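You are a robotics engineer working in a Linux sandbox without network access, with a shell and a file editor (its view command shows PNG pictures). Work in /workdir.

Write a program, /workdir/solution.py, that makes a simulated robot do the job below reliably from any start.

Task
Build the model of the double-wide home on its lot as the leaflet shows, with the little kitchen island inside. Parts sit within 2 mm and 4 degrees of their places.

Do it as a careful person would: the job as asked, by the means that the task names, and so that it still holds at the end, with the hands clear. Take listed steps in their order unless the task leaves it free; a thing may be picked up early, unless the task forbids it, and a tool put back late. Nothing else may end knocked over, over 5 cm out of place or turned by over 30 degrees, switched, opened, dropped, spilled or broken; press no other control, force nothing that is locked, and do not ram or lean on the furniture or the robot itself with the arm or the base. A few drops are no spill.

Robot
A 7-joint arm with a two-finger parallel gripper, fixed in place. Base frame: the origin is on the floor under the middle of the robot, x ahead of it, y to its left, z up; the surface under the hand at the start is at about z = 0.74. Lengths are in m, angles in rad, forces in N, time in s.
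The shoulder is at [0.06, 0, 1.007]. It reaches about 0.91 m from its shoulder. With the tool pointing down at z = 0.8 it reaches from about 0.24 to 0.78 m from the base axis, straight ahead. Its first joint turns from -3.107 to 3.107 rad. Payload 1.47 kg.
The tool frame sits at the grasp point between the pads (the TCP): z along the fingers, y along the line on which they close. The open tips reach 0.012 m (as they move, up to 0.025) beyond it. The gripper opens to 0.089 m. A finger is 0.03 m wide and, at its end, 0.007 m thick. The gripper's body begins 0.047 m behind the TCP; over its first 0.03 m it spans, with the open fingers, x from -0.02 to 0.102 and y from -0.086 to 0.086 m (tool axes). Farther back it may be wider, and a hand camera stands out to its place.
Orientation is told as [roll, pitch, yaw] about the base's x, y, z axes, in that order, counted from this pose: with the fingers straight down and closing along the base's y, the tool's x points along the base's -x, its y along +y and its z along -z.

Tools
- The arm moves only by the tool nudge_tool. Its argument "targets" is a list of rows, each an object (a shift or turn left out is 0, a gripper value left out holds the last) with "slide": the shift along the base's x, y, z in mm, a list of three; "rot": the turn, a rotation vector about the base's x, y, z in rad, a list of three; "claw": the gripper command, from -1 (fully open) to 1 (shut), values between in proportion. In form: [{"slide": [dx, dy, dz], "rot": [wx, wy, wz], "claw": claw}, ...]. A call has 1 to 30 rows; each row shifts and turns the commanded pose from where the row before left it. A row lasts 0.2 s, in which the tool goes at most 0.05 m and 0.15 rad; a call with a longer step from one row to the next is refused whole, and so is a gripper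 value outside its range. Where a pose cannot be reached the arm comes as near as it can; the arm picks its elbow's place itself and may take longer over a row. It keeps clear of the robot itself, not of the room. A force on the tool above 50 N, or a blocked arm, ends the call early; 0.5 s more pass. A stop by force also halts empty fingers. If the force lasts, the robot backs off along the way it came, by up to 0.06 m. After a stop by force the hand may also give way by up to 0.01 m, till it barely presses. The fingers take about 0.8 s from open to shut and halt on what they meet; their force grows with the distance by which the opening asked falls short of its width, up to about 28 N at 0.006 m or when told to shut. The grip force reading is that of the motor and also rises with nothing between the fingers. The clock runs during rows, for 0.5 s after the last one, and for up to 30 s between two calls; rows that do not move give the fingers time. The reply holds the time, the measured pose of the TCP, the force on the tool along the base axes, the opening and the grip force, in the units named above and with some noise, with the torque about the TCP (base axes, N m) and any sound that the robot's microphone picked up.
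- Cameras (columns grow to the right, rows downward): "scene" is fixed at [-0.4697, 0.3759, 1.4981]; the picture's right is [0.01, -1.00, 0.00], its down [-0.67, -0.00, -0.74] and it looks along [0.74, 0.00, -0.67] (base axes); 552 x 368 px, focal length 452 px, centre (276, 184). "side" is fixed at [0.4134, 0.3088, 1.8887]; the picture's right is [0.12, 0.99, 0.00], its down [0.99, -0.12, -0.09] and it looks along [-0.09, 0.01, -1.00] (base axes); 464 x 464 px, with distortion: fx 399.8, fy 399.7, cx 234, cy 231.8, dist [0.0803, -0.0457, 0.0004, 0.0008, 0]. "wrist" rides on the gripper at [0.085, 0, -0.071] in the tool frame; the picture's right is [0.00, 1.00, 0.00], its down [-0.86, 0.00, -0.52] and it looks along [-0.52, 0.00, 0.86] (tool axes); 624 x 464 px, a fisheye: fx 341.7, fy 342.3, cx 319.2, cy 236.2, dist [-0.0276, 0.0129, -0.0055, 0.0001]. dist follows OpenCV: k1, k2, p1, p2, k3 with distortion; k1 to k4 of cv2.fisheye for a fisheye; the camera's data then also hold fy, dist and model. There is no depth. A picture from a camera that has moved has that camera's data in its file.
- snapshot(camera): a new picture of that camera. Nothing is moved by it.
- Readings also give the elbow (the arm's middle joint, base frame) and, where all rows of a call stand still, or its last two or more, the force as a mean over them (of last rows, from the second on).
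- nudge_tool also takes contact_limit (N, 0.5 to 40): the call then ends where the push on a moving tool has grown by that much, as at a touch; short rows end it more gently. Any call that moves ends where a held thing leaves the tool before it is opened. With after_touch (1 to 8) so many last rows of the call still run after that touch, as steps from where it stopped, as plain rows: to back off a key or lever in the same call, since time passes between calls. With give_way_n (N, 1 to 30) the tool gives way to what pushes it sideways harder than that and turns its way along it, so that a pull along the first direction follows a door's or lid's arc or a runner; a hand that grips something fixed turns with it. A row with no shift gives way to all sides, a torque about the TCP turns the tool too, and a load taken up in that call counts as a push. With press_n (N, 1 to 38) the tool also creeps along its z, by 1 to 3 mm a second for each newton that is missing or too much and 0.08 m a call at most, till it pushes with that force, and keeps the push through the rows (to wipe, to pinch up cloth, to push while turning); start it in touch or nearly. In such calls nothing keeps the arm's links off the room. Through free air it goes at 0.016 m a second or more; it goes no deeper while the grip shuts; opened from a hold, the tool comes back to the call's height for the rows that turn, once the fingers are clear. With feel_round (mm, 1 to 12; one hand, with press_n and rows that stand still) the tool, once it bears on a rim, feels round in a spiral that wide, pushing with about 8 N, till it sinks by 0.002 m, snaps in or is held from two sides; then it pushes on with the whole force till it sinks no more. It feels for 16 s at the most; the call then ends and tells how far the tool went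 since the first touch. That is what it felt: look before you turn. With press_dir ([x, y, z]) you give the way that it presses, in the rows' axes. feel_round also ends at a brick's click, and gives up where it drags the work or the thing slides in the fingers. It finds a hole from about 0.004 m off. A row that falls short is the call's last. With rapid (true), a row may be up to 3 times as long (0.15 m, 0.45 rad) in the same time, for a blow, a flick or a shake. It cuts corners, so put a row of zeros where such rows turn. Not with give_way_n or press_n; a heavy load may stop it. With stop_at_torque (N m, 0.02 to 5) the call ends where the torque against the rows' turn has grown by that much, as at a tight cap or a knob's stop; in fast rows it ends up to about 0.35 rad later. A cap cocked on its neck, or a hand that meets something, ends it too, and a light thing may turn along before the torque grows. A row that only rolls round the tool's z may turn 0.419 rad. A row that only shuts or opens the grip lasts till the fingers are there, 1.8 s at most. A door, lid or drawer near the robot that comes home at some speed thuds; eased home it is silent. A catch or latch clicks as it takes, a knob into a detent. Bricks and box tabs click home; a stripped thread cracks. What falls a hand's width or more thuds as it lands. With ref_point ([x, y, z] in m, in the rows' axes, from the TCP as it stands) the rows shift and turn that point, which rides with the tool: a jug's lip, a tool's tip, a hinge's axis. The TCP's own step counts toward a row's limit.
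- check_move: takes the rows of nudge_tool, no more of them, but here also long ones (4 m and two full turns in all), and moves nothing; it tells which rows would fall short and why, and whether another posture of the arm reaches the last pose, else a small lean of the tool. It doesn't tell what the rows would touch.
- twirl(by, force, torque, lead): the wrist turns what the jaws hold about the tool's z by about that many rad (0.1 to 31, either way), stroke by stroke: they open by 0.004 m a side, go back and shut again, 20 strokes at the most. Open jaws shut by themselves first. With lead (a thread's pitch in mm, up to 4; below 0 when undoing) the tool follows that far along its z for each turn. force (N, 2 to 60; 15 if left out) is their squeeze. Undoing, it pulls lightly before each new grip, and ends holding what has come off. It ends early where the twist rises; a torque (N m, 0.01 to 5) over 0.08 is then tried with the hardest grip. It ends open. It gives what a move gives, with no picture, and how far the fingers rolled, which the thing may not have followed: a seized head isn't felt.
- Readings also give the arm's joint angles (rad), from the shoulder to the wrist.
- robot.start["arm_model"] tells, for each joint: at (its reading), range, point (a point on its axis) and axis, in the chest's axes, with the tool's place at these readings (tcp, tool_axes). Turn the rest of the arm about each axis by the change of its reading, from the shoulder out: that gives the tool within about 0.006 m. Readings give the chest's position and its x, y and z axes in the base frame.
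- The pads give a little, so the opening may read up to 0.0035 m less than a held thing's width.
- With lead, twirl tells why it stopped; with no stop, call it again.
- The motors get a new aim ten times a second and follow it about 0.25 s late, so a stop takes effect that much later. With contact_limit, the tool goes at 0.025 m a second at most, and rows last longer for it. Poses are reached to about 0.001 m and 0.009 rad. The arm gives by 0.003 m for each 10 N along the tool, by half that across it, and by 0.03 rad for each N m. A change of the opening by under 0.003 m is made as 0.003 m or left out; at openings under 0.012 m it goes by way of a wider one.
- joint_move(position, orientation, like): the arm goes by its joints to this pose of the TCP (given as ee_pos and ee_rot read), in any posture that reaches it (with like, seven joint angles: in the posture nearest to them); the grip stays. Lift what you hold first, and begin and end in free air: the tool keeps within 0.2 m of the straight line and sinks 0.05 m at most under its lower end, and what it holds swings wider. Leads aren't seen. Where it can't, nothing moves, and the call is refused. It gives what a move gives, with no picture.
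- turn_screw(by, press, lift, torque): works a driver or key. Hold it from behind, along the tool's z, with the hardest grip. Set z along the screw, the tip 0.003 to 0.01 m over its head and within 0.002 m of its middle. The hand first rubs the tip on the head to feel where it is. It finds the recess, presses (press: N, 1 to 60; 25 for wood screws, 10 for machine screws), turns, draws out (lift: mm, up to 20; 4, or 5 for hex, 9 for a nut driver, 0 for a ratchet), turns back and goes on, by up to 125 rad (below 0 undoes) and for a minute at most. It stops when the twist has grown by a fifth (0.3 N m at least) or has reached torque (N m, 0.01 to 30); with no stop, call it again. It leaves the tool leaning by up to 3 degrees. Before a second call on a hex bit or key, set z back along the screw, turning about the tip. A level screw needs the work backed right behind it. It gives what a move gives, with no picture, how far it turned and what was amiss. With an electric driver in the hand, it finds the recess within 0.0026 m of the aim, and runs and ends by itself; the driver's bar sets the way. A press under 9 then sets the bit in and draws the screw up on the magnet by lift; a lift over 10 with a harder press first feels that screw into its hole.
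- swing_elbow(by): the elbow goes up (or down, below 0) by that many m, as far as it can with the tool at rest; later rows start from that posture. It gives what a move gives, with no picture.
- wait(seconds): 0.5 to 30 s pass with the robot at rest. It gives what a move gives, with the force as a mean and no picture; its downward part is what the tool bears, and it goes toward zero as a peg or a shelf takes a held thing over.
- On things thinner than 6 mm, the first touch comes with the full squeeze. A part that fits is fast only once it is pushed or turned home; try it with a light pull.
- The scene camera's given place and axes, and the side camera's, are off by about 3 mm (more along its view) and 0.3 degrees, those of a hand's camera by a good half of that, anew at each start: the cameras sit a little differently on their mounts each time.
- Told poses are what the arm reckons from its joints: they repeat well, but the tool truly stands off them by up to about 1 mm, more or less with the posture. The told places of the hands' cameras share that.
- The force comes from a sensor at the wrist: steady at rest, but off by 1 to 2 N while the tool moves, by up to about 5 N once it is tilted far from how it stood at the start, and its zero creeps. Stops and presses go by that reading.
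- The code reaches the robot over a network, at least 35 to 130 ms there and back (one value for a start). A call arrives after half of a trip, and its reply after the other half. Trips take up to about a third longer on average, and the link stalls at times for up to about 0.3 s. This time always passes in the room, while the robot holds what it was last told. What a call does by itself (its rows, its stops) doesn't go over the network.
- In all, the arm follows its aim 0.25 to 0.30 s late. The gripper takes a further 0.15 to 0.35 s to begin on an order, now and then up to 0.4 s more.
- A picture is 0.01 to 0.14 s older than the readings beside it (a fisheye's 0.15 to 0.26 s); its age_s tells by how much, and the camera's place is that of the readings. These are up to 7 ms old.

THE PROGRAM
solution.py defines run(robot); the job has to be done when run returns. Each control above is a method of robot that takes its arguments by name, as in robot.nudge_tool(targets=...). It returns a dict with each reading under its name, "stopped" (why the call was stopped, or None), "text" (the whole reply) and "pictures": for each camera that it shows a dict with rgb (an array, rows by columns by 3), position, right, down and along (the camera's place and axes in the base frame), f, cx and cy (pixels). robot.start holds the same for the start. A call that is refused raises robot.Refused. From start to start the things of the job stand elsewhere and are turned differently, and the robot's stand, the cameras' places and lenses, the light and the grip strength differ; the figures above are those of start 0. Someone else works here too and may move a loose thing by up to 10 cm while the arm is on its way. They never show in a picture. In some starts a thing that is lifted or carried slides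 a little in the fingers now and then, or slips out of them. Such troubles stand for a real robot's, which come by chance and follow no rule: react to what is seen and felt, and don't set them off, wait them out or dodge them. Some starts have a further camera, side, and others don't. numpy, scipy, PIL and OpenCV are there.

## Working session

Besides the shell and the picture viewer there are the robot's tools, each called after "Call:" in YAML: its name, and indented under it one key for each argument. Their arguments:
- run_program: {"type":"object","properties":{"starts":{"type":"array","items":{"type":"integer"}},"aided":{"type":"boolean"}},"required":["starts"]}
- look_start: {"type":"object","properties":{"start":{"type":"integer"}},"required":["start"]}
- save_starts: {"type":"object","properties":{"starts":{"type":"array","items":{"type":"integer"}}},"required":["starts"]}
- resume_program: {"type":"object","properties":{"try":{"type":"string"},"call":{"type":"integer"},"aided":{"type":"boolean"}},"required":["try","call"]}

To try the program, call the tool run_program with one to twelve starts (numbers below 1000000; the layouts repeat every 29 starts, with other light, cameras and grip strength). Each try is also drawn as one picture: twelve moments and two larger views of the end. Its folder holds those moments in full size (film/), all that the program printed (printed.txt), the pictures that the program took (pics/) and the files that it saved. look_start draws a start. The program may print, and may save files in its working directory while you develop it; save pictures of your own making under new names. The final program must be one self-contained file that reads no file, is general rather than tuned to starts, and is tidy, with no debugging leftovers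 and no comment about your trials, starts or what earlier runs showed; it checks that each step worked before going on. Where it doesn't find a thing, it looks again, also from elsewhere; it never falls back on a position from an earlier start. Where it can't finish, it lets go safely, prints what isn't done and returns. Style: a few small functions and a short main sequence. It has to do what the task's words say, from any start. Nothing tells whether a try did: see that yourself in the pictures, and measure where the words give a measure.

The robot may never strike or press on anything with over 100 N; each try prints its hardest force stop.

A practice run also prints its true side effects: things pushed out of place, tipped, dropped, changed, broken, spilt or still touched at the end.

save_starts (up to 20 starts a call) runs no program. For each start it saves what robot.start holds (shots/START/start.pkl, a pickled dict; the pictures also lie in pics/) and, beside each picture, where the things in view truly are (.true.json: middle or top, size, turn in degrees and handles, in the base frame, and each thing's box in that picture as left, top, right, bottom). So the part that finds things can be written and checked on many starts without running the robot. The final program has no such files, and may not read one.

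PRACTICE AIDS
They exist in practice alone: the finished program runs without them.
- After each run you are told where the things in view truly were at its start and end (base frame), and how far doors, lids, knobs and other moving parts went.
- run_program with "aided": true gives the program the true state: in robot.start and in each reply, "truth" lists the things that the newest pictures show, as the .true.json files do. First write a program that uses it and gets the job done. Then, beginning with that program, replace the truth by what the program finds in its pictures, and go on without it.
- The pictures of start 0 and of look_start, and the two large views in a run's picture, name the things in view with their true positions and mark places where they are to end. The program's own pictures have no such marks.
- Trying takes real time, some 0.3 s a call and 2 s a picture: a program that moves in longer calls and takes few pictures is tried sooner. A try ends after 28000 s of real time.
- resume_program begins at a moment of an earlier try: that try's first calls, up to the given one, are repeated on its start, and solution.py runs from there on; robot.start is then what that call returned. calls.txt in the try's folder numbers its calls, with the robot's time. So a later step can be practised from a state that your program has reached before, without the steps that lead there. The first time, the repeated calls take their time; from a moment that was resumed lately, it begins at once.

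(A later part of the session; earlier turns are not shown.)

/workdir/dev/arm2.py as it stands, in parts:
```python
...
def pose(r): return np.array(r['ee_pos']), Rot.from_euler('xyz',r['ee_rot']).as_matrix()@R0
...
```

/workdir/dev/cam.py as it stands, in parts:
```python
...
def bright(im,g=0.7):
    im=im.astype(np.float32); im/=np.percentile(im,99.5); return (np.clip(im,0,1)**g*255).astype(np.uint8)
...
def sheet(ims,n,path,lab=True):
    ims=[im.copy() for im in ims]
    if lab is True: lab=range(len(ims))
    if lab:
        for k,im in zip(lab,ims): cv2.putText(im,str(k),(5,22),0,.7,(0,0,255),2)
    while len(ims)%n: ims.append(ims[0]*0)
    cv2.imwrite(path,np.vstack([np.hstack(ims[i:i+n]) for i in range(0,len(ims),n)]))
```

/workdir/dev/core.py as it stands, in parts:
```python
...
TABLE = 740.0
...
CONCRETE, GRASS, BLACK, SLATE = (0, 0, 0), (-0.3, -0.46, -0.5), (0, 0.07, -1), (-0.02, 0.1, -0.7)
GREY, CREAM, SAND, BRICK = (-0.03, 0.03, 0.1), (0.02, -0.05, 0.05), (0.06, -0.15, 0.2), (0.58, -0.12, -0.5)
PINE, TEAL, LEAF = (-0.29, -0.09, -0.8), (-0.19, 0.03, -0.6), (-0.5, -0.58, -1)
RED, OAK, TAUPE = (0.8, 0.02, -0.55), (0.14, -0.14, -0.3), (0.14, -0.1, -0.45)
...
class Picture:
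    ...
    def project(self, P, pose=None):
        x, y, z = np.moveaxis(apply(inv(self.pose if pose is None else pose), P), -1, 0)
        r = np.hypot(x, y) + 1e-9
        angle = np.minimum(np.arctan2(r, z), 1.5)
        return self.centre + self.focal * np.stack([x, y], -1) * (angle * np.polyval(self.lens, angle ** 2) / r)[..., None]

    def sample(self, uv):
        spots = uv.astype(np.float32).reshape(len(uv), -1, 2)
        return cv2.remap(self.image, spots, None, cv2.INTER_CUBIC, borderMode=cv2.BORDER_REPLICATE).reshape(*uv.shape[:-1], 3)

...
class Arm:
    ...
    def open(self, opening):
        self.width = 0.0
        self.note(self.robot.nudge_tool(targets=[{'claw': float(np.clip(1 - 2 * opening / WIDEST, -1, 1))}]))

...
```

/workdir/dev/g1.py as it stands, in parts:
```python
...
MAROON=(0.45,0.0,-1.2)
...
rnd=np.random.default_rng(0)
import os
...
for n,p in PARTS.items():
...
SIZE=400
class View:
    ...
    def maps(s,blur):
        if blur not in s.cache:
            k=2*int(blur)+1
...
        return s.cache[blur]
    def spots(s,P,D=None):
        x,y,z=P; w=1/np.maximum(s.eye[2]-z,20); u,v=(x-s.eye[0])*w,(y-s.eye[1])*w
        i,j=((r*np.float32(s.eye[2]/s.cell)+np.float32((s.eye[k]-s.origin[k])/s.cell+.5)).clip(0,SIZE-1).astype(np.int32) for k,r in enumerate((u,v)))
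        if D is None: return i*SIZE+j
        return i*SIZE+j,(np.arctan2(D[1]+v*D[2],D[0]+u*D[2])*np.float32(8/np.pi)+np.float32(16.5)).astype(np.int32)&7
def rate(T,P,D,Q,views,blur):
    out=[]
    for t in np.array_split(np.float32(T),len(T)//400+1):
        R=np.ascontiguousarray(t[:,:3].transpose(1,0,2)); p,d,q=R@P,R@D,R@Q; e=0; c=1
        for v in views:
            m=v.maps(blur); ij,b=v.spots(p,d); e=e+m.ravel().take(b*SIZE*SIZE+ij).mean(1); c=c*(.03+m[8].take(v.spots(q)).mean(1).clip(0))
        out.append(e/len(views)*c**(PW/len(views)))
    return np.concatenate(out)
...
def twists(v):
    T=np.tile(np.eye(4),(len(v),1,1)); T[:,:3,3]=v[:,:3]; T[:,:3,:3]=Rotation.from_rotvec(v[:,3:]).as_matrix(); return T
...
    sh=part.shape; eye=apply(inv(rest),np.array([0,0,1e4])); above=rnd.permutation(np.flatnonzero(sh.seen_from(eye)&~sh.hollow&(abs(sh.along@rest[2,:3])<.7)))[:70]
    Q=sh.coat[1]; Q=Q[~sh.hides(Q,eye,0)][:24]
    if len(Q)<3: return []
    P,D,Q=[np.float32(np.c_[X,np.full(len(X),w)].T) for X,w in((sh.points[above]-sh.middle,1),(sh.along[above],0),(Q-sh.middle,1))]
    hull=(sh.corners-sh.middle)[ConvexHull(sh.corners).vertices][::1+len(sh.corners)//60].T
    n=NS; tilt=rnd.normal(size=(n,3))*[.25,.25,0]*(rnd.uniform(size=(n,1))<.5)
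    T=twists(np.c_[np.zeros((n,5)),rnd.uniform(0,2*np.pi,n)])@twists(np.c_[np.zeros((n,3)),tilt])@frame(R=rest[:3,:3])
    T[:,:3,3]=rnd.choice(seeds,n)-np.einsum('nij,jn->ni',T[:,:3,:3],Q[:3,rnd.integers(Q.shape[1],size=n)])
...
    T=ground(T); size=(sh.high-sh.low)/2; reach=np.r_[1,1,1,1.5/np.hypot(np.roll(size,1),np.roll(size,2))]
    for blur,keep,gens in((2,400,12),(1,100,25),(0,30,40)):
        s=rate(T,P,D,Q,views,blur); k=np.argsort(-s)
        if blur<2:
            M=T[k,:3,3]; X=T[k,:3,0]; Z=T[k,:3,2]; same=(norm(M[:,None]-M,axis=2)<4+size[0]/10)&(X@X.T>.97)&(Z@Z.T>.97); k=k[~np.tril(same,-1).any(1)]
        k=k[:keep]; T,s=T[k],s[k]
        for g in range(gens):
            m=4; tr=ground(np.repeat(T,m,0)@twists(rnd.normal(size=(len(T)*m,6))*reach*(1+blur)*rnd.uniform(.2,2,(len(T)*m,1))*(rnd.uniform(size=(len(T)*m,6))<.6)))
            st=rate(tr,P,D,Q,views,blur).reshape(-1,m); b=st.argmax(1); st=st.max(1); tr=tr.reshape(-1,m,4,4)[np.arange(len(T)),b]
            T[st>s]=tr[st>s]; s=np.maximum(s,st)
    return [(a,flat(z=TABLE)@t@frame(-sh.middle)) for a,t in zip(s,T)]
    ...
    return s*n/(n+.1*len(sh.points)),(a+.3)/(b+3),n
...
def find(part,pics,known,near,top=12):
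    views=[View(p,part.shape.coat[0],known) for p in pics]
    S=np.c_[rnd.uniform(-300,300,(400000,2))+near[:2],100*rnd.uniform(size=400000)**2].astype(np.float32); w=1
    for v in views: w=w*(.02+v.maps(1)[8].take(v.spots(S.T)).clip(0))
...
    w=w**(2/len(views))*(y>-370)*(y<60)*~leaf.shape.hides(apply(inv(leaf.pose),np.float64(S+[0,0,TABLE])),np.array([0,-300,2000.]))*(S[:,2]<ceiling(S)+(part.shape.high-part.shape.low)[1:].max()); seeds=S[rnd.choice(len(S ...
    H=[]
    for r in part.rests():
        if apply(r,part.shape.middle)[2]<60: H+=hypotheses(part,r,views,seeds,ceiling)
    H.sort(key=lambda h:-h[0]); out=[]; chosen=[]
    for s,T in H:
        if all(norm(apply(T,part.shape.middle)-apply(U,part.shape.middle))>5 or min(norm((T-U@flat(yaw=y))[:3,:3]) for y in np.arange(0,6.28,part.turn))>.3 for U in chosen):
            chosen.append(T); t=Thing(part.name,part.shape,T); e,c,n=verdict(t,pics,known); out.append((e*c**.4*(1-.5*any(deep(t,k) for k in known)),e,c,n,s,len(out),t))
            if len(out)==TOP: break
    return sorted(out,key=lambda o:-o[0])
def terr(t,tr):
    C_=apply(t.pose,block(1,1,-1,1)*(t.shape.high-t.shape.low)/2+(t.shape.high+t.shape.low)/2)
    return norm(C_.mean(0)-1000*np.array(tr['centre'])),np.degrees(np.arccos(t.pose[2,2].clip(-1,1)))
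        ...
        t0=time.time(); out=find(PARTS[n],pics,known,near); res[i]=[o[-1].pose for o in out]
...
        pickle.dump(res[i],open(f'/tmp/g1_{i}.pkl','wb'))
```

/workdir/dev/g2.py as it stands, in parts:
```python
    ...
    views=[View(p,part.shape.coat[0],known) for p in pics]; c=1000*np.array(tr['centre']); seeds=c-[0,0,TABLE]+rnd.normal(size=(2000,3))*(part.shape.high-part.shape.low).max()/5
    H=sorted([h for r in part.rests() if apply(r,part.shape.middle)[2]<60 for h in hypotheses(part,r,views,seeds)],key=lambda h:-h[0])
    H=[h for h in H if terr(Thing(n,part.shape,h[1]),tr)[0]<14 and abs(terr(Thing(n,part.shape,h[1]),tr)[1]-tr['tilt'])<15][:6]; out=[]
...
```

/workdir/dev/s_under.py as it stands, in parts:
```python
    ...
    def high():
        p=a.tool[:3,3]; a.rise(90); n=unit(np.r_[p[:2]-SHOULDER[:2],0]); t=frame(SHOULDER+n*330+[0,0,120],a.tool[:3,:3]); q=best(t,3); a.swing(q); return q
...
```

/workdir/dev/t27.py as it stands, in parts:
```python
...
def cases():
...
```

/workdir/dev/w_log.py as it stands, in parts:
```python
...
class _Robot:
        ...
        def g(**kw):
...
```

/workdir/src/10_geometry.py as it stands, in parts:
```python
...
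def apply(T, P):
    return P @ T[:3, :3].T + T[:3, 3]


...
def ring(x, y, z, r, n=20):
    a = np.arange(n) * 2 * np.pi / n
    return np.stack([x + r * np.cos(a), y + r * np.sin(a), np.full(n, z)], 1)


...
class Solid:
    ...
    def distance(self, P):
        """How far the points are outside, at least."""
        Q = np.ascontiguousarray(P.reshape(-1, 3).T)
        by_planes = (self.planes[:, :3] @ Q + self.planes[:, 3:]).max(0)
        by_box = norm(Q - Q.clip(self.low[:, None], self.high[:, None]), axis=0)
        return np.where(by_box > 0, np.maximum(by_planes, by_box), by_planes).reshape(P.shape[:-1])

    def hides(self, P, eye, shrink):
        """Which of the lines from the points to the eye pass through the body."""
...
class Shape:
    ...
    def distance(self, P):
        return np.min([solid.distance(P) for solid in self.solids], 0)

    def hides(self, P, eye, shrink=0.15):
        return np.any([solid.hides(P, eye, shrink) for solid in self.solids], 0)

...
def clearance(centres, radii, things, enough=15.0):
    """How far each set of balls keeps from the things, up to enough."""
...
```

View /workdir/view/a.png

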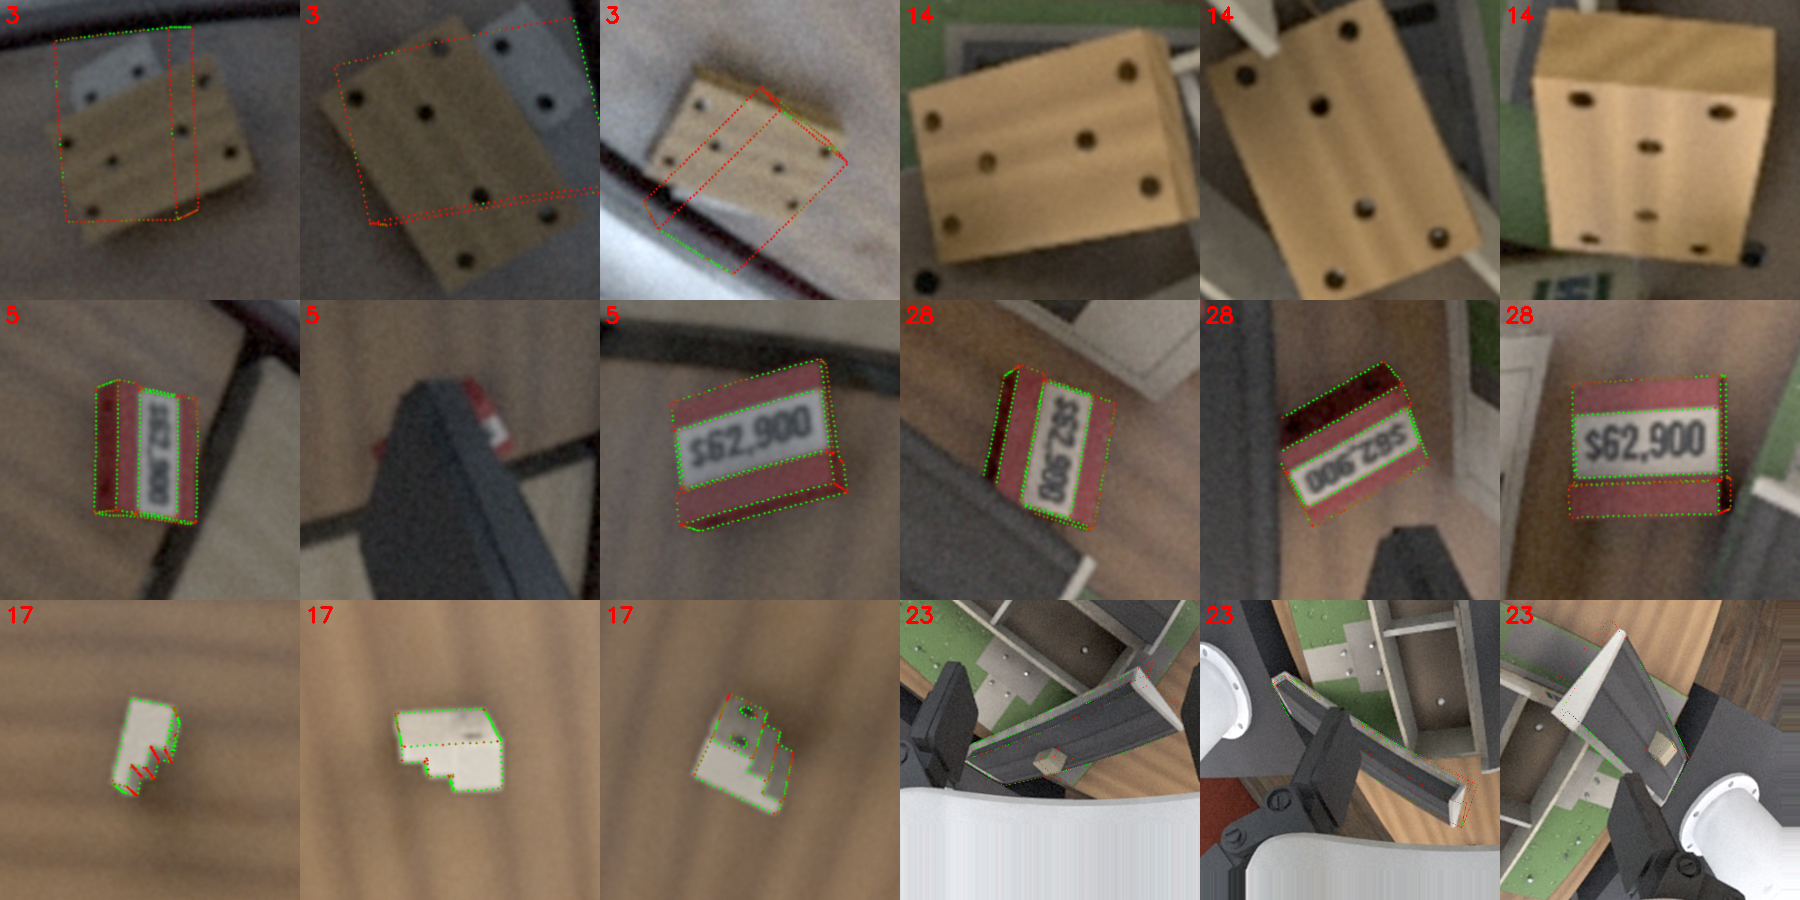

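```bash
cd /workdir; export OMP_NUM_THREADS=1 OPENBLAS_NUM_THREADS=1; python3 - <<'E'
def sub(f,a,b,n=1):
    s=open(f).read(); assert s.count(a)>=1,(f,a); open(f,'w').write(s.replace(a,b,n))
F='dev/g1.py'
s=open(F).read()
a=s.index("COAT={"); b=s.index("SIZE=400")
s=s[:a]+'''COAT={'back chassis':(BLACK,-1,99),'front chassis':(BLACK,-1,99),'grey section':(GREY,6,99),'cream section':(CREAM,6,99),'island':(MAROON,-1,11),
 'chimney roof':(SLATE,-1,24),'cooler roof':(SLATE,-1,24),'ridge cap':(PINE,-1,99),'porch':(OAK,-1,99),'stairway':(GREY,-1,99),'canopy':(TEAL,48,99),'sign':(RED,-1,10,28,99),'tree':(LEAF,24,99)}
rnd=np.random.default_rng(0)
import os
for kv in os.environ.get('OPT','').split(): pass
def skin(shape,bands):
    P=rnd.uniform(shape.low-.5,shape.high+.5,(40000,3)); P=P[np.searchsorted(bands,P[:,2])%2==1]; d=shape.distance(P); P=P[(d>0)&(d<.3)][:1000]
    return P[norm(P[:,None]-shape.points,axis=2).min(1)>1.2][:400]
for n,p in PARTS.items():
    if n in COAT: p.shape.coat=(COAT[n][0],skin(p.shape,COAT[n][1:]))
'''+s[b:]
s=s.replace('''            s.cache[blur]=np.array([cv2.GaussianBlur(cv2.dilate(m,np.ones((k,k),np.uint8)) if i<8 else m,(0,0),max(blur*.7,.5)) for i,m in enumerate(s.raw)]).reshape(9,-1)
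''','''            M=[cv2.GaussianBlur(cv2.dilate(m,np.ones((k,k),np.uint8)) if i<8 else m,(0,0),max(blur*.7,.5)) for i,m in enumerate(s.raw)]
            s.cache[blur]=np.array([m-(LOC if i<8 else LOCP)*cv2.blur(m,(31,31) if i<8 else (61,61)) for i,m in enumerate(M)]).reshape(9,-1)
''')
s=s.replace("c=c*(.03+m[8].take(v.spots(q)).mean(1))","c=c*(.03+m[8].take(v.spots(q)).mean(1).clip(0))")
s=s.replace("w=w*(.02+v.maps(1)[8].take(v.spots(S.T)))","w=w*(.02+v.maps(1)[8].take(v.spots(S.T)).clip(0))")
s=s.replace("PW=.6; NS=40000","PW=.6; NS=80000; LOC=.7; LOCP=.6; TOP=24; exec(os.environ.get('OPT',''))")
s=s.replace("def hypotheses(part,rest,views,seeds):","def hypotheses(part,rest,views,seeds,ceiling):")
s=s.replace("def ground(T): T[:,2,3]=np.maximum(T[:,2,3],-(T[:,2,:3]@hull).min(1)); return T","def ground(T): low=-(T[:,2,:3]@hull).min(1); T[:,2,3]=np.clip(T[:,2,3],low,low+ceiling(T[:,:2,3])); return T")
s=s.replace("    w=w**(2/len(views));","""    leaf=[t for t in known if t.name=='leaflet'][0]; y=apply(inv(leaf.pose),S)[:,1]
    K=np.vstack([apply(t.pose,t.shape.points) for t in known if t is not leaf]); top_=np.zeros((400,400),np.float32); cell=lambda X:tuple((X[:,:2]/5+200).astype(int).clip(0,399).T)
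    np.maximum.at(top_,cell(K),K[:,2]-TABLE); top_=cv2.dilate(top_,np.ones((11,11),np.uint8))+2; ceiling=lambda X:top_[cell(X)]
    w=w**(2/len(views))*(y>-370)*(y<60)*~leaf.shape.hides(apply(inv(leaf.pose),np.float64(S+[0,0,TABLE])),np.array([0,-300,2000.]))*(S[:,2]<ceiling(S)+(part.shape.high-part.shape.low)[1:].max());""")
s=s.replace("hypotheses(part,r,views,seeds)","hypotheses(part,r,views,seeds,ceiling)").replace("len(out)==top","len(out)==TOP")
s=s.replace("out.append((e*c**.4,e,c,n,s,len(out),t))","out.append((e*c**.4*(1-.5*any(deep(t,k) for k in known)),e,c,n,s,len(out),t))")
s=s.replace("def find(","""def deep(a,b): return any(clearance(apply(one.pose, np.vstack([one.shape.points, *(solid.middle for solid in one.shape.solids)])), 0, [other]) < -3 for one, other in ((a, b), (b, a)))
def find(""")
a=s.index("        print(i,n,'tilt'")
s=s[:a]+'''        tl=min(tr['tilt'],180-tr['tilt']) if n=='porch' else tr['tilt']; ok=lambda o:terr(o[-1],tr)[0]<4+o[-1].shape.high[0]/25 and abs(terr(o[-1],tr)[1]-tl)<8
        good=[o for o in out if ok(o)]; bad=[o for o in out if not ok(o)]; f=lambda o:'%.2f(e%.2f c%.2f s%.2f #%d) d%.0f t%.0f'%(o[0],o[1],o[2],o[4],o[5],*terr(o[-1],tr))
        print('ok ' if ok(out[0]) else 'BAD',i,n,tr['tilt'],f'{time.time()-t0:.0f}s','| good',f(good[0]) if good else '-','| bad',f(bad[0]) if bad else '-',flush=True)
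        pickle.dump(res[i],open(f'/tmp/g1_{i}.pkl','wb'))
'''
open(F,'w').write(s)
E
cat > dev/par.sh <<'E'
#!/bin/bash
# par.sh script items...
export OMP_NUM_THREADS=1 OPENBLAS_NUM_THREADS=1; s=$1; shift; a=(); b=(); i=0; for x in "$@"; do if ((i++%2)); then b+=($x); else a+=($x); fi; done
python3 $s ${a[@]} >/tmp/a.txt 2>&1 & python3 $s ${b[@]} >/tmp/b.txt 2>&1; wait; cat /tmp/a.txt /tmp/b.txt | sort -k2,2n
E
chmod +x dev/par.sh; dev/par.sh dev/g1.py $(seq 0 44)
```

```text
BAD 0 front chassis 0 6s | good 0.31(e0.44 c0.42 s0.09 #13) d1 t1 | bad 0.52(e0.65 c0.59 s0.12 #2) d250 t128
ok  1 grey section 11 6s | good 0.49(e0.67 c0.45 s0.31 #0) d2 t11 | bad 0.45(e0.60 c0.47 s0.21 #1) d2 t169
ok  2 cream section 12 6s | good 0.51(e0.68 c0.49 s0.30 #0) d1 t12 | bad 0.48(e0.63 c0.51 s0.23 #2) d1 t169
BAD 3 porch 162 4s | good - | bad 0.37(e0.51 c0.44 s0.26 #4) d250 t68
BAD 4 stairway 0 5s | good - | bad 0.38(e0.56 c0.39 s0.26 #14) d4 t151
ok  5 sign 99 4s | good 0.52(e0.68 c0.51 s0.17 #1) d2 t97 | bad 0.38(e0.50 c0.50 s0.20 #0) d14 t58
ok  6 tree 90 3s | good 0.30(e0.34 c0.75 s0.13 #0) d2 t87 | bad 0.19(e0.25 c0.53 s0.07 #16) d12 t55
ok  7 back chassis 0 6s | good 0.60(e0.81 c0.48 s0.22 #1) d1 t0 | bad 0.39(e0.55 c0.43 s0.16 #6) d17 t179
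BAD 8 front chassis 0 6s | good 0.57(e0.82 c0.41 s0.15 #11) d1 t0 | bad 0.59(e0.84 c0.41 s0.24 #0) d155 t0
BAD 9 back chassis 0 6s | good 0.33(e0.76 c0.71 s0.32 #0) d1 t1 | bad 0.36(e0.44 c0.60 s0.19 #1) d35 t2
BAD 10 front chassis 0 5s | good 0.31(e0.73 c0.70 s0.25 #3) d1 t1 | bad 0.32(e0.74 c0.69 s0.29 #1) d55 t1
ok  11 grey section 9 5s | good 0.61(e0.78 c0.55 s0.31 #0) d1 t9 | bad 0.37(e0.43 c0.72 s0.21 #5) d176 t157
ok  12 cream section 9 5s | good 0.63(e0.80 c0.56 s0.35 #0) d1 t9 | bad 0.40(e0.53 c0.49 s0.27 #2) d3 t167
ok  13 ridge cap 73 4s | good 0.48(e0.57 c0.64 s0.20 #3) d0 t74 | bad 0.43(e0.52 c0.65 s0.19 #5) d9 t75
BAD 14 porch 149 4s | good - | bad 0.29(e0.36 c0.58 s0.22 #11) d126 t161
ok  15 stairway 0 4s | good 0.69(e0.77 c0.74 s0.55 #3) d1 t2 | bad 0.62(e0.69 c0.78 s0.52 #9) d1 t132
ok  16 stairway 0 4s | good 0.66(e0.76 c0.72 s0.50 #7) d1 t2 | bad 0.60(e0.68 c0.73 s0.52 #4) d1 t176
BAD 17 stairway 90 4s | good - | bad 0.45(e0.50 c0.80 s0.39 #11) d225 t99
ok  18 sign 68 4s | good 0.56(e0.73 c0.53 s0.33 #1) d1 t67 | bad 0.41(e0.58 c0.43 s0.21 #15) d4 t115
ok  19 tree 90 3s | good 0.31(e0.41 c0.48 s0.11 #7) d1 t89 | bad 0.08(e0.15 c0.21 s0.11 #8) d164 t80
BAD 20 back chassis 0 6s | good 0.52(e0.69 c0.50 s0.22 #0) d1 t0 | bad 0.53(e0.69 c0.51 s0.17 #1) d0 t180
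ok  21 cream section 0 7s | good 0.68(e0.81 c0.64 s0.41 #1) d1 t0 | bad 0.63(e0.72 c0.72 s0.39 #3) d1 t179
ok  22 chimney roof 0 7s | good 0.68(e0.75 c0.77 s0.27 #0) d1 t1 | bad 0.48(e0.56 c0.68 s0.14 #15) d27 t1
BAD 23 cooler roof 29 6s | good 0.31(e0.38 c0.62 s0.09 #16) d7 t31 | bad 0.36(e0.44 c0.60 s0.13 #0) d19 t24
ok  24 ridge cap 0 5s | good 0.59(e0.69 c0.69 s0.19 #4) d1 t1 | bad 0.48(e0.58 c0.62 s0.20 #2) d24 t6
ok  25 ridge cap 73 6s | good 0.47(e0.55 c0.68 s0.17 #0) d1 t73 | bad 0.37(e0.46 c0.58 s0.14 #1) d30 t73
BAD 26 porch 0 5s | good - | bad 0.35(e0.44 c0.57 s0.25 #23) d150 t55
ok  27 stairway 0 5s | good 0.62(e0.70 c0.74 s0.40 #0) d1 t2 | bad 0.54(e0.61 c0.73 s0.36 #3) d2 t174
ok  28 sign 99 5s | good 0.51(e0.70 c0.45 s0.26 #1) d1 t98 | bad 0.40(e0.54 c0.48 s0.21 #9) d4 t82
ok  29 tree 90 4s | good 0.40(e0.46 c0.73 s0.21 #0) d1 t89 | bad 0.17(e0.20 c0.64 s0.07 #19) d21 t5
ok  30 grey section 0 6s | good 0.68(e0.80 c0.67 s0.22 #1) d1 t0 | bad 0.65(e0.76 c0.67 s0.26 #0) d1 t180
ok  31 cream section 0 6s | good 0.71(e0.81 c0.71 s0.45 #1) d1 t0 | bad 0.61(e0.76 c0.58 s0.46 #0) d1 t180
ok  32 cream section 0 6s | good 0.72(e0.84 c0.68 s0.42 #3) d2 t0 | bad 0.62(e0.76 c0.60 s0.47 #1) d1 t179
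ok  33 cream section 0 6s | good 0.69(e0.80 c0.70 s0.43 #1) d1 t0 | bad 0.59(e0.71 c0.62 s0.42 #2) d1 t180
ok  34 cream section 0 5s | good 0.71(e0.82 c0.70 s0.45 #0) d1 t0 | bad 0.63(e0.74 c0.67 s0.43 #2) d1 t180
ok  35 cream section 0 6s | good 0.73(e0.85 c0.69 s0.49 #0) d2 t0 | bad 0.63(e0.76 c0.62 s0.45 #1) d2 t180
ok  36 cream section 0 5s | good 0.67(e0.78 c0.67 s0.43 #1) d1 t0 | bad 0.58(e0.70 c0.63 s0.42 #2) d1 t180
ok  37 cream section 0 5s | good 0.70(e0.82 c0.66 s0.47 #0) d2 t0 | bad 0.61(e0.77 c0.57 s0.45 #1) d2 t179
ok  38 ridge cap 73 5s | good 0.63(e0.70 c0.77 s0.15 #11) d2 t75 | bad 0.55(e0.63 c0.72 s0.16 #6) d15 t75
BAD 39 porch 0 4s | good - | bad 0.22(e0.24 c0.85 s0.23 #13) d41 t170
ok  40 stairway 0 5s | good 0.70(e0.74 c0.85 s0.52 #10) d2 t1 | bad 0.66(e0.70 c0.84 s0.45 #22) d4 t168
ok  41 stairway 0 5s | good 0.69(e0.74 c0.82 s0.51 #11) d2 t2 | bad 0.62(e0.68 c0.81 s0.46 #20) d1 t170
ok  42 stairway 146 5s | good 0.71(e0.80 c0.75 s0.51 #0) d2 t147 | bad 0.41(e0.48 c0.70 s0.36 #7) d10 t32
BAD 43 sign 0 4s | good - | bad 0.16(e0.54 c0.05 s0.12 #17) d151 t121
ok  44 tree 90 4s | good 0.29(e0.39 c0.48 s0.09 #1) d1 t89 | bad 0.22(e0.30 c0.47 s0.07 #4) d5 t95
```

```bash
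cd /workdir; export OMP_NUM_THREADS=1 OPENBLAS_NUM_THREADS=1; cat > dev/g3.py <<'E'
from g1 import *
CS=cases(); ims=[];lab=[]
for i in map(int,sys.argv[1:]):
    run,looks,n,near,tr=CS[i]; L=[lk(run,k) for k in looks]; pics=[l[0] for l in L]; known=[t for m,t in L[0][1].items() if m!=n]; part=PARTS[n]
    p=pics[0]; v=View(p,part.shape.coat[0],known); t=np.arange(SIZE)*v.cell; P=np.dstack([np.stack(np.meshgrid(t,t,indexing='ij'),-1)+v.origin,np.full((SIZE,SIZE),TABLE)])
    im=C.bright(p.sample(p.project(P))[...,::-1],.7); g=lambda m:cv2.cvtColor((255*m.clip(0,1)).astype(np.uint8),cv2.COLOR_GRAY2BGR)
    ims+=[im,g(v.raw[8]),g(v.raw[:8].max(0))]; lab+=[f'{i} {n}','','']
    c=1000*np.array(tr['centre'])+[0,0,5]; col=np.median(p.sample(p.project(c+rnd.normal(size=(50,3))*[4,4,0])),0); tb=np.median(p.sample(p.project(c*[1,1,0]+ring(0,0,TABLE,50))),0)
    f=lambda col:(lambda r,g,b:np.array([r-g,b-g,(r+g+b)/3]))(*np.log(col/p.white))
    print(i,f(col),f(tb),p.grain,p.white)
C.sheet(ims,6,'/workdir/view/a.png',lab)
E
python3 dev/g3.py 3 14 26 39 17 4
```

```text
3 [ 0.21 -0.3  -0.56] [ 0.09 -0.06 -0.6 ] 4.1622763 [69.17 71.36 68.83]
14 [ 0.26 -0.37 -0.1 ] [-0.13 -0.35 -0.94] 3.6925776 [83.95 80.65 70.74]
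26 [ 0.19 -0.3  -0.24] [-0.11 -0.26 -0.69] 5.3301272 [91.01 86.28 78.45]
39 [ 0.21 -0.33 -0.25] [ 0.22 -0.19 -0.43] 2.8708277 [83.7  80.44 72.59]
17 [0.01 0.04 0.4 ] [ 0.23 -0.23 -0.28] 3.3452113 [83.95 80.65 70.74]
4 [-0.05  0.11 -0.31] [ 0.17 -0.14 -0.68] 3.9154747 [69.17 71.36 68.83]
```

View /workdir/view/a.png

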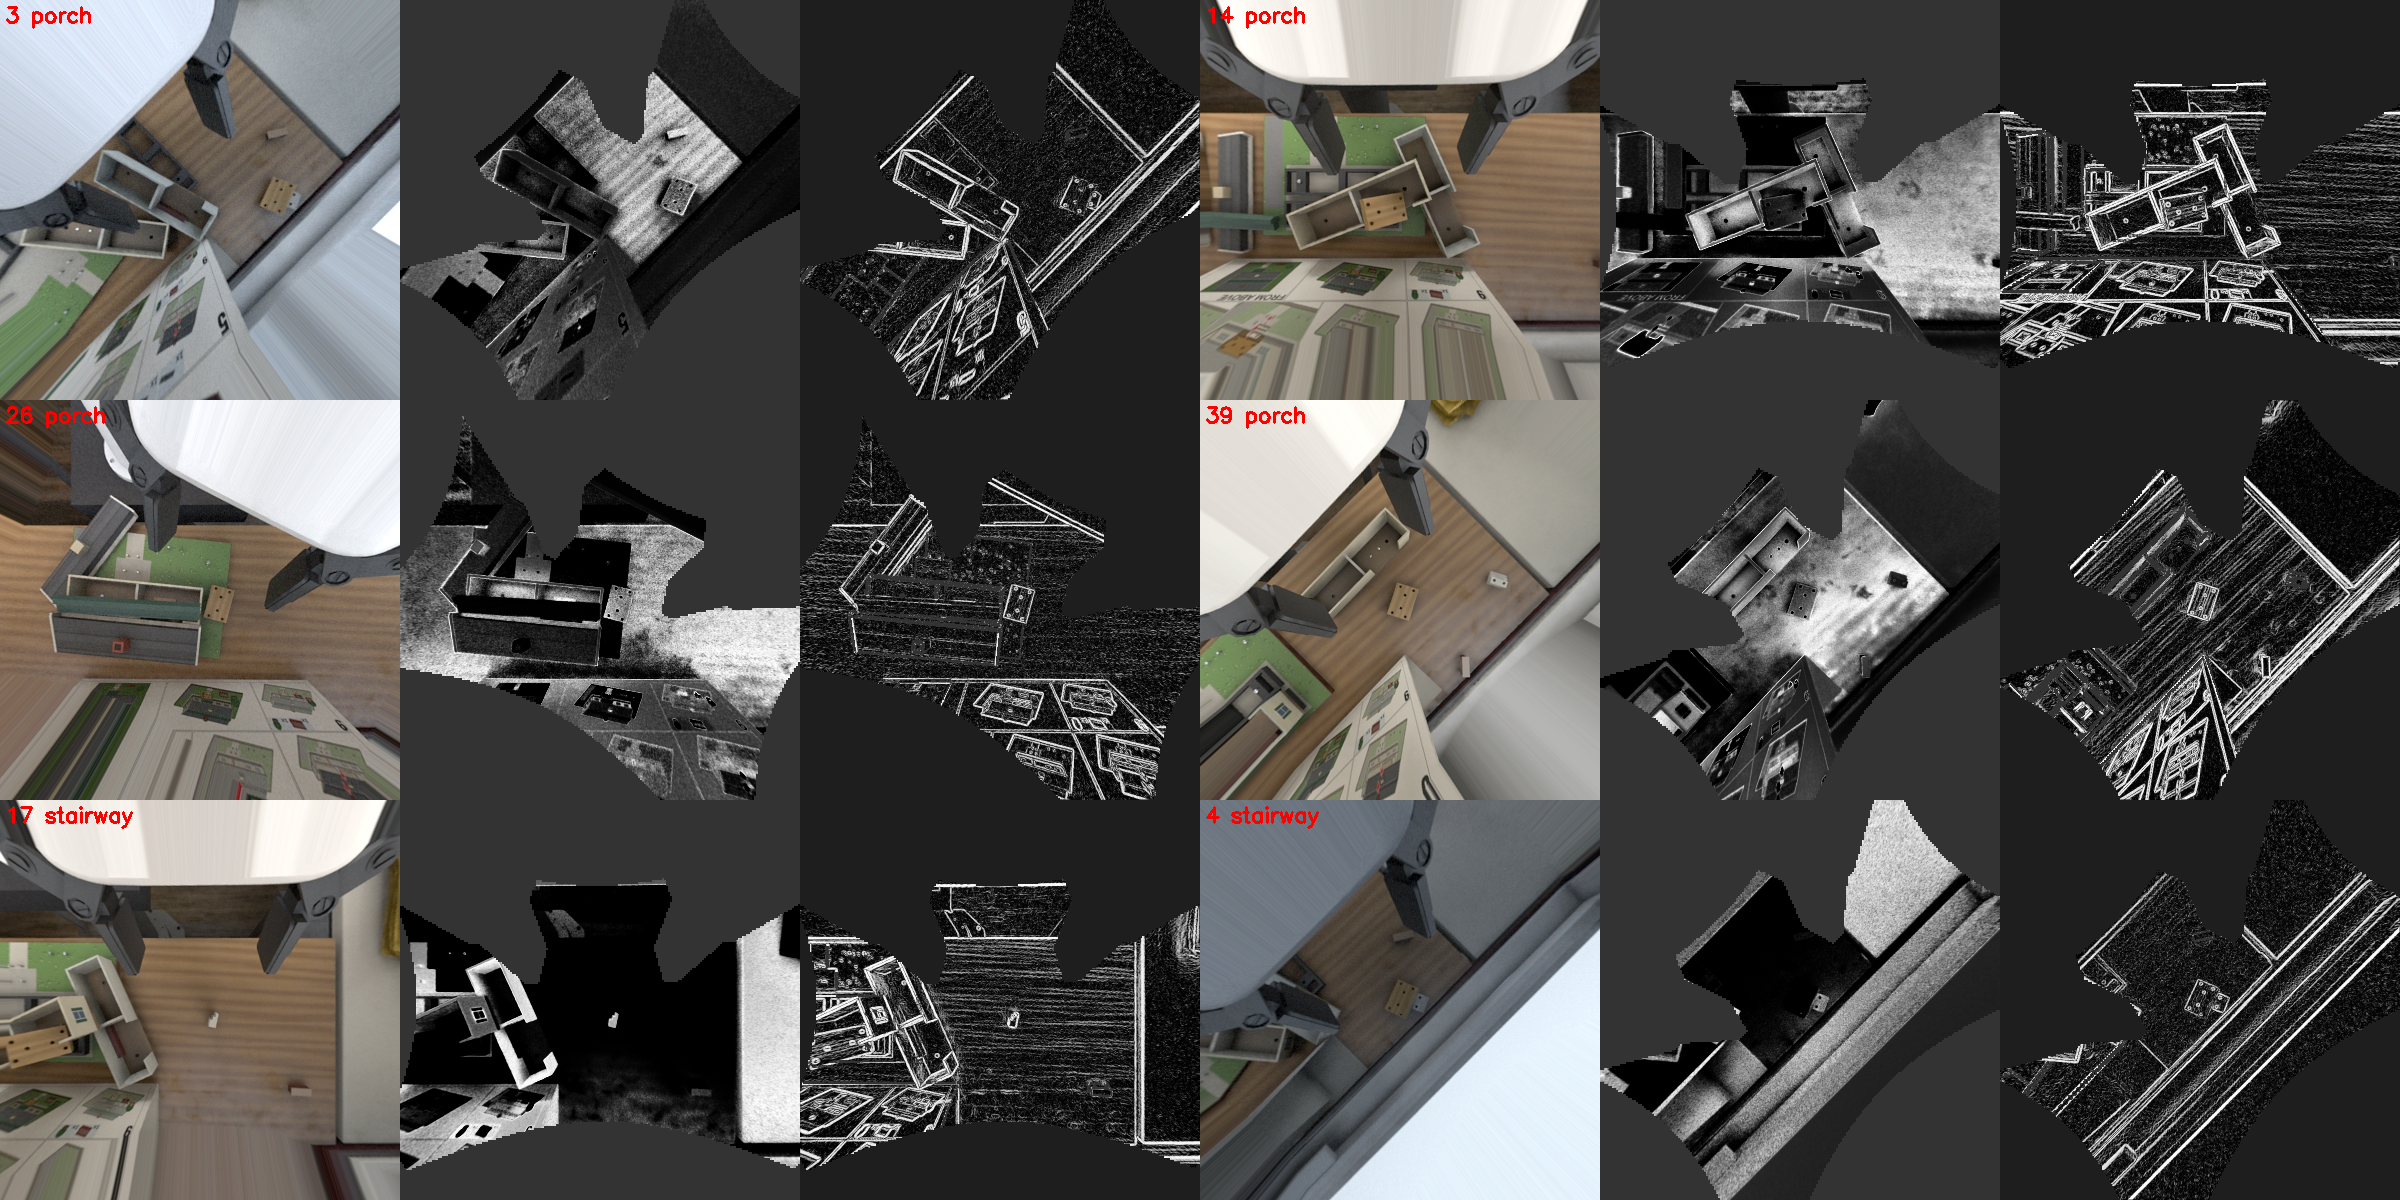

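```bash
cd /workdir; export OMP_NUM_THREADS=1 OPENBLAS_NUM_THREADS=1; python3 - <<'E'
F='dev/g1.py'
s=open(F).read()
def r(a,b):
    global s; assert a in s,a; s=s.replace(a,b)
r("'porch':(OAK,","'porch':((.21,-.3,-.2),")
r("""        if blur<2:
            M=T[k,:3,3]; X=T[k,:3,0]; Z=T[k,:3,2]; same=(norm(M[:,None]-M,axis=2)<4+size[0]/10)&(X@X.T>.97)&(Z@Z.T>.97); k=k[~np.tril(same,-1).any(1)]
""","""        k=k[:20000]; k=k[np.sort(np.unique(np.c_[T[k,:2,3]/(CELL+size[0]/10),T[k,:3,0]*(blur<2)*1.5].round().astype(int),axis=0,return_index=True)[1])]
""")
r("for blur,keep,gens in((2,400,12),(1,100,25),(0,30,40)):","for blur,keep,gens in STG:")
r("TOP=24;","TOP=24; CELL=6; STG=((2,600,12),(1,200,20),(0,50,40)); WP=1.5; UP=.88;")
r("w=w**(2/len(views))","w=w**(WP/len(views))")
r("    T=ground(T); size","    T[:,2,3]*=(rnd.uniform(size=n)<.7)|tilt.any(1); T=ground(T); size")
r("def deep(a,b): return any(clearance(apply(one.pose, np.vstack([one.shape.points, *(solid.middle for solid in one.shape.solids)])), 0, [other]) < -3 for one, other in ((a, b), (b, a)))",
  "def deep(a,b): return clearance(apply(a.pose, np.vstack([a.shape.points, *(solid.middle for solid in a.shape.solids)])), 0, [b]) < -3")
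r("e*c**.4*(1-.5*any(deep(t,k) for k in known))","e*c**.4*(1-.5*any(deep(t,k) for k in known))*(UP if t.pose[2,2]<.8 else 1)")
r("NS=80000","NS=150000")
open(F,'w').write(s)
E
HARD="0 3 4 5 9 10 13 14 17 20 23 25 26 28 39 40 43 44"; dev/par.sh dev/g1.py $HARD
```

```text
BAD 0 front chassis 0 5s | good - | bad 0.48(e0.68 c0.60 s0.14 #5) d247 t128
ok  3 porch 162 5s | good 0.45(e0.59 c0.49 s0.17 #17) d2 t20 | bad 0.27(e0.35 c0.53 s0.19 #12) d9 t31
BAD 4 stairway 0 6s | good - | bad 0.25(e0.33 c0.68 s0.39 #18) d145 t130
ok  5 sign 99 5s | good 0.45(e0.68 c0.50 s0.16 #0) d2 t98 | bad 0.31(e0.47 c0.49 s0.15 #5) d9 t75
ok  9 back chassis 0 6s | good 0.67(e0.77 c0.71 s0.31 #1) d1 t1 | bad 0.44(e0.57 c0.72 s0.14 #9) d233 t38
BAD 10 front chassis 0 6s | good 0.27(e0.62 c0.69 s0.24 #2) d4 t4 | bad 0.63(e0.74 c0.69 s0.25 #1) d55 t1
ok  13 ridge cap 73 5s | good 0.40(e0.54 c0.64 s0.21 #0) d1 t75 | bad 0.37(e0.51 c0.63 s0.19 #1) d17 t74
BAD 14 porch 149 4s | good - | bad 0.49(e0.65 c0.70 s0.24 #23) d247 t51
BAD 17 stairway 90 5s | good 0.39(e0.57 c0.56 s0.34 #22) d1 t90 | bad 0.41(e0.50 c0.81 s0.35 #18) d220 t104
ok  20 back chassis 0 5s | good 0.53(e0.70 c0.50 s0.19 #0) d0 t0 | bad 0.46(e0.69 c0.51 s0.17 #1) d0 t180
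BAD 23 cooler roof 29 6s | good 0.30(e0.34 c0.71 s0.09 #21) d6 t30 | bad 0.38(e0.46 c0.62 s0.11 #3) d16 t24
BAD 25 ridge cap 73 6s | good - | bad 0.32(e0.45 c0.58 s0.10 #8) d36 t73
BAD 26 porch 0 5s | good - | bad 0.36(e0.45 c0.78 s0.35 #3) d145 t55
ok  28 sign 99 5s | good 0.44(e0.69 c0.45 s0.25 #2) d1 t98 | bad 0.31(e0.47 c0.48 s0.22 #6) d6 t82
ok  39 porch 0 5s | good 0.72(e0.79 c0.80 s0.36 #0) d2 t0 | bad 0.47(e0.59 c0.78 s0.26 #13) d4 t171
ok  40 stairway 0 6s | good 0.69(e0.74 c0.85 s0.53 #17) d2 t1 | bad 0.36(e0.44 c0.82 s0.55 #4) d8 t51
BAD 43 sign 0 5s | good - | bad 0.14(e0.53 c0.05 s0.11 #20) d136 t121
ok  44 tree 90 4s | good 0.26(e0.40 c0.47 s0.09 #20) d1 t90 | bad 0.17(e0.27 c0.42 s0.08 #22) d8 t71
```

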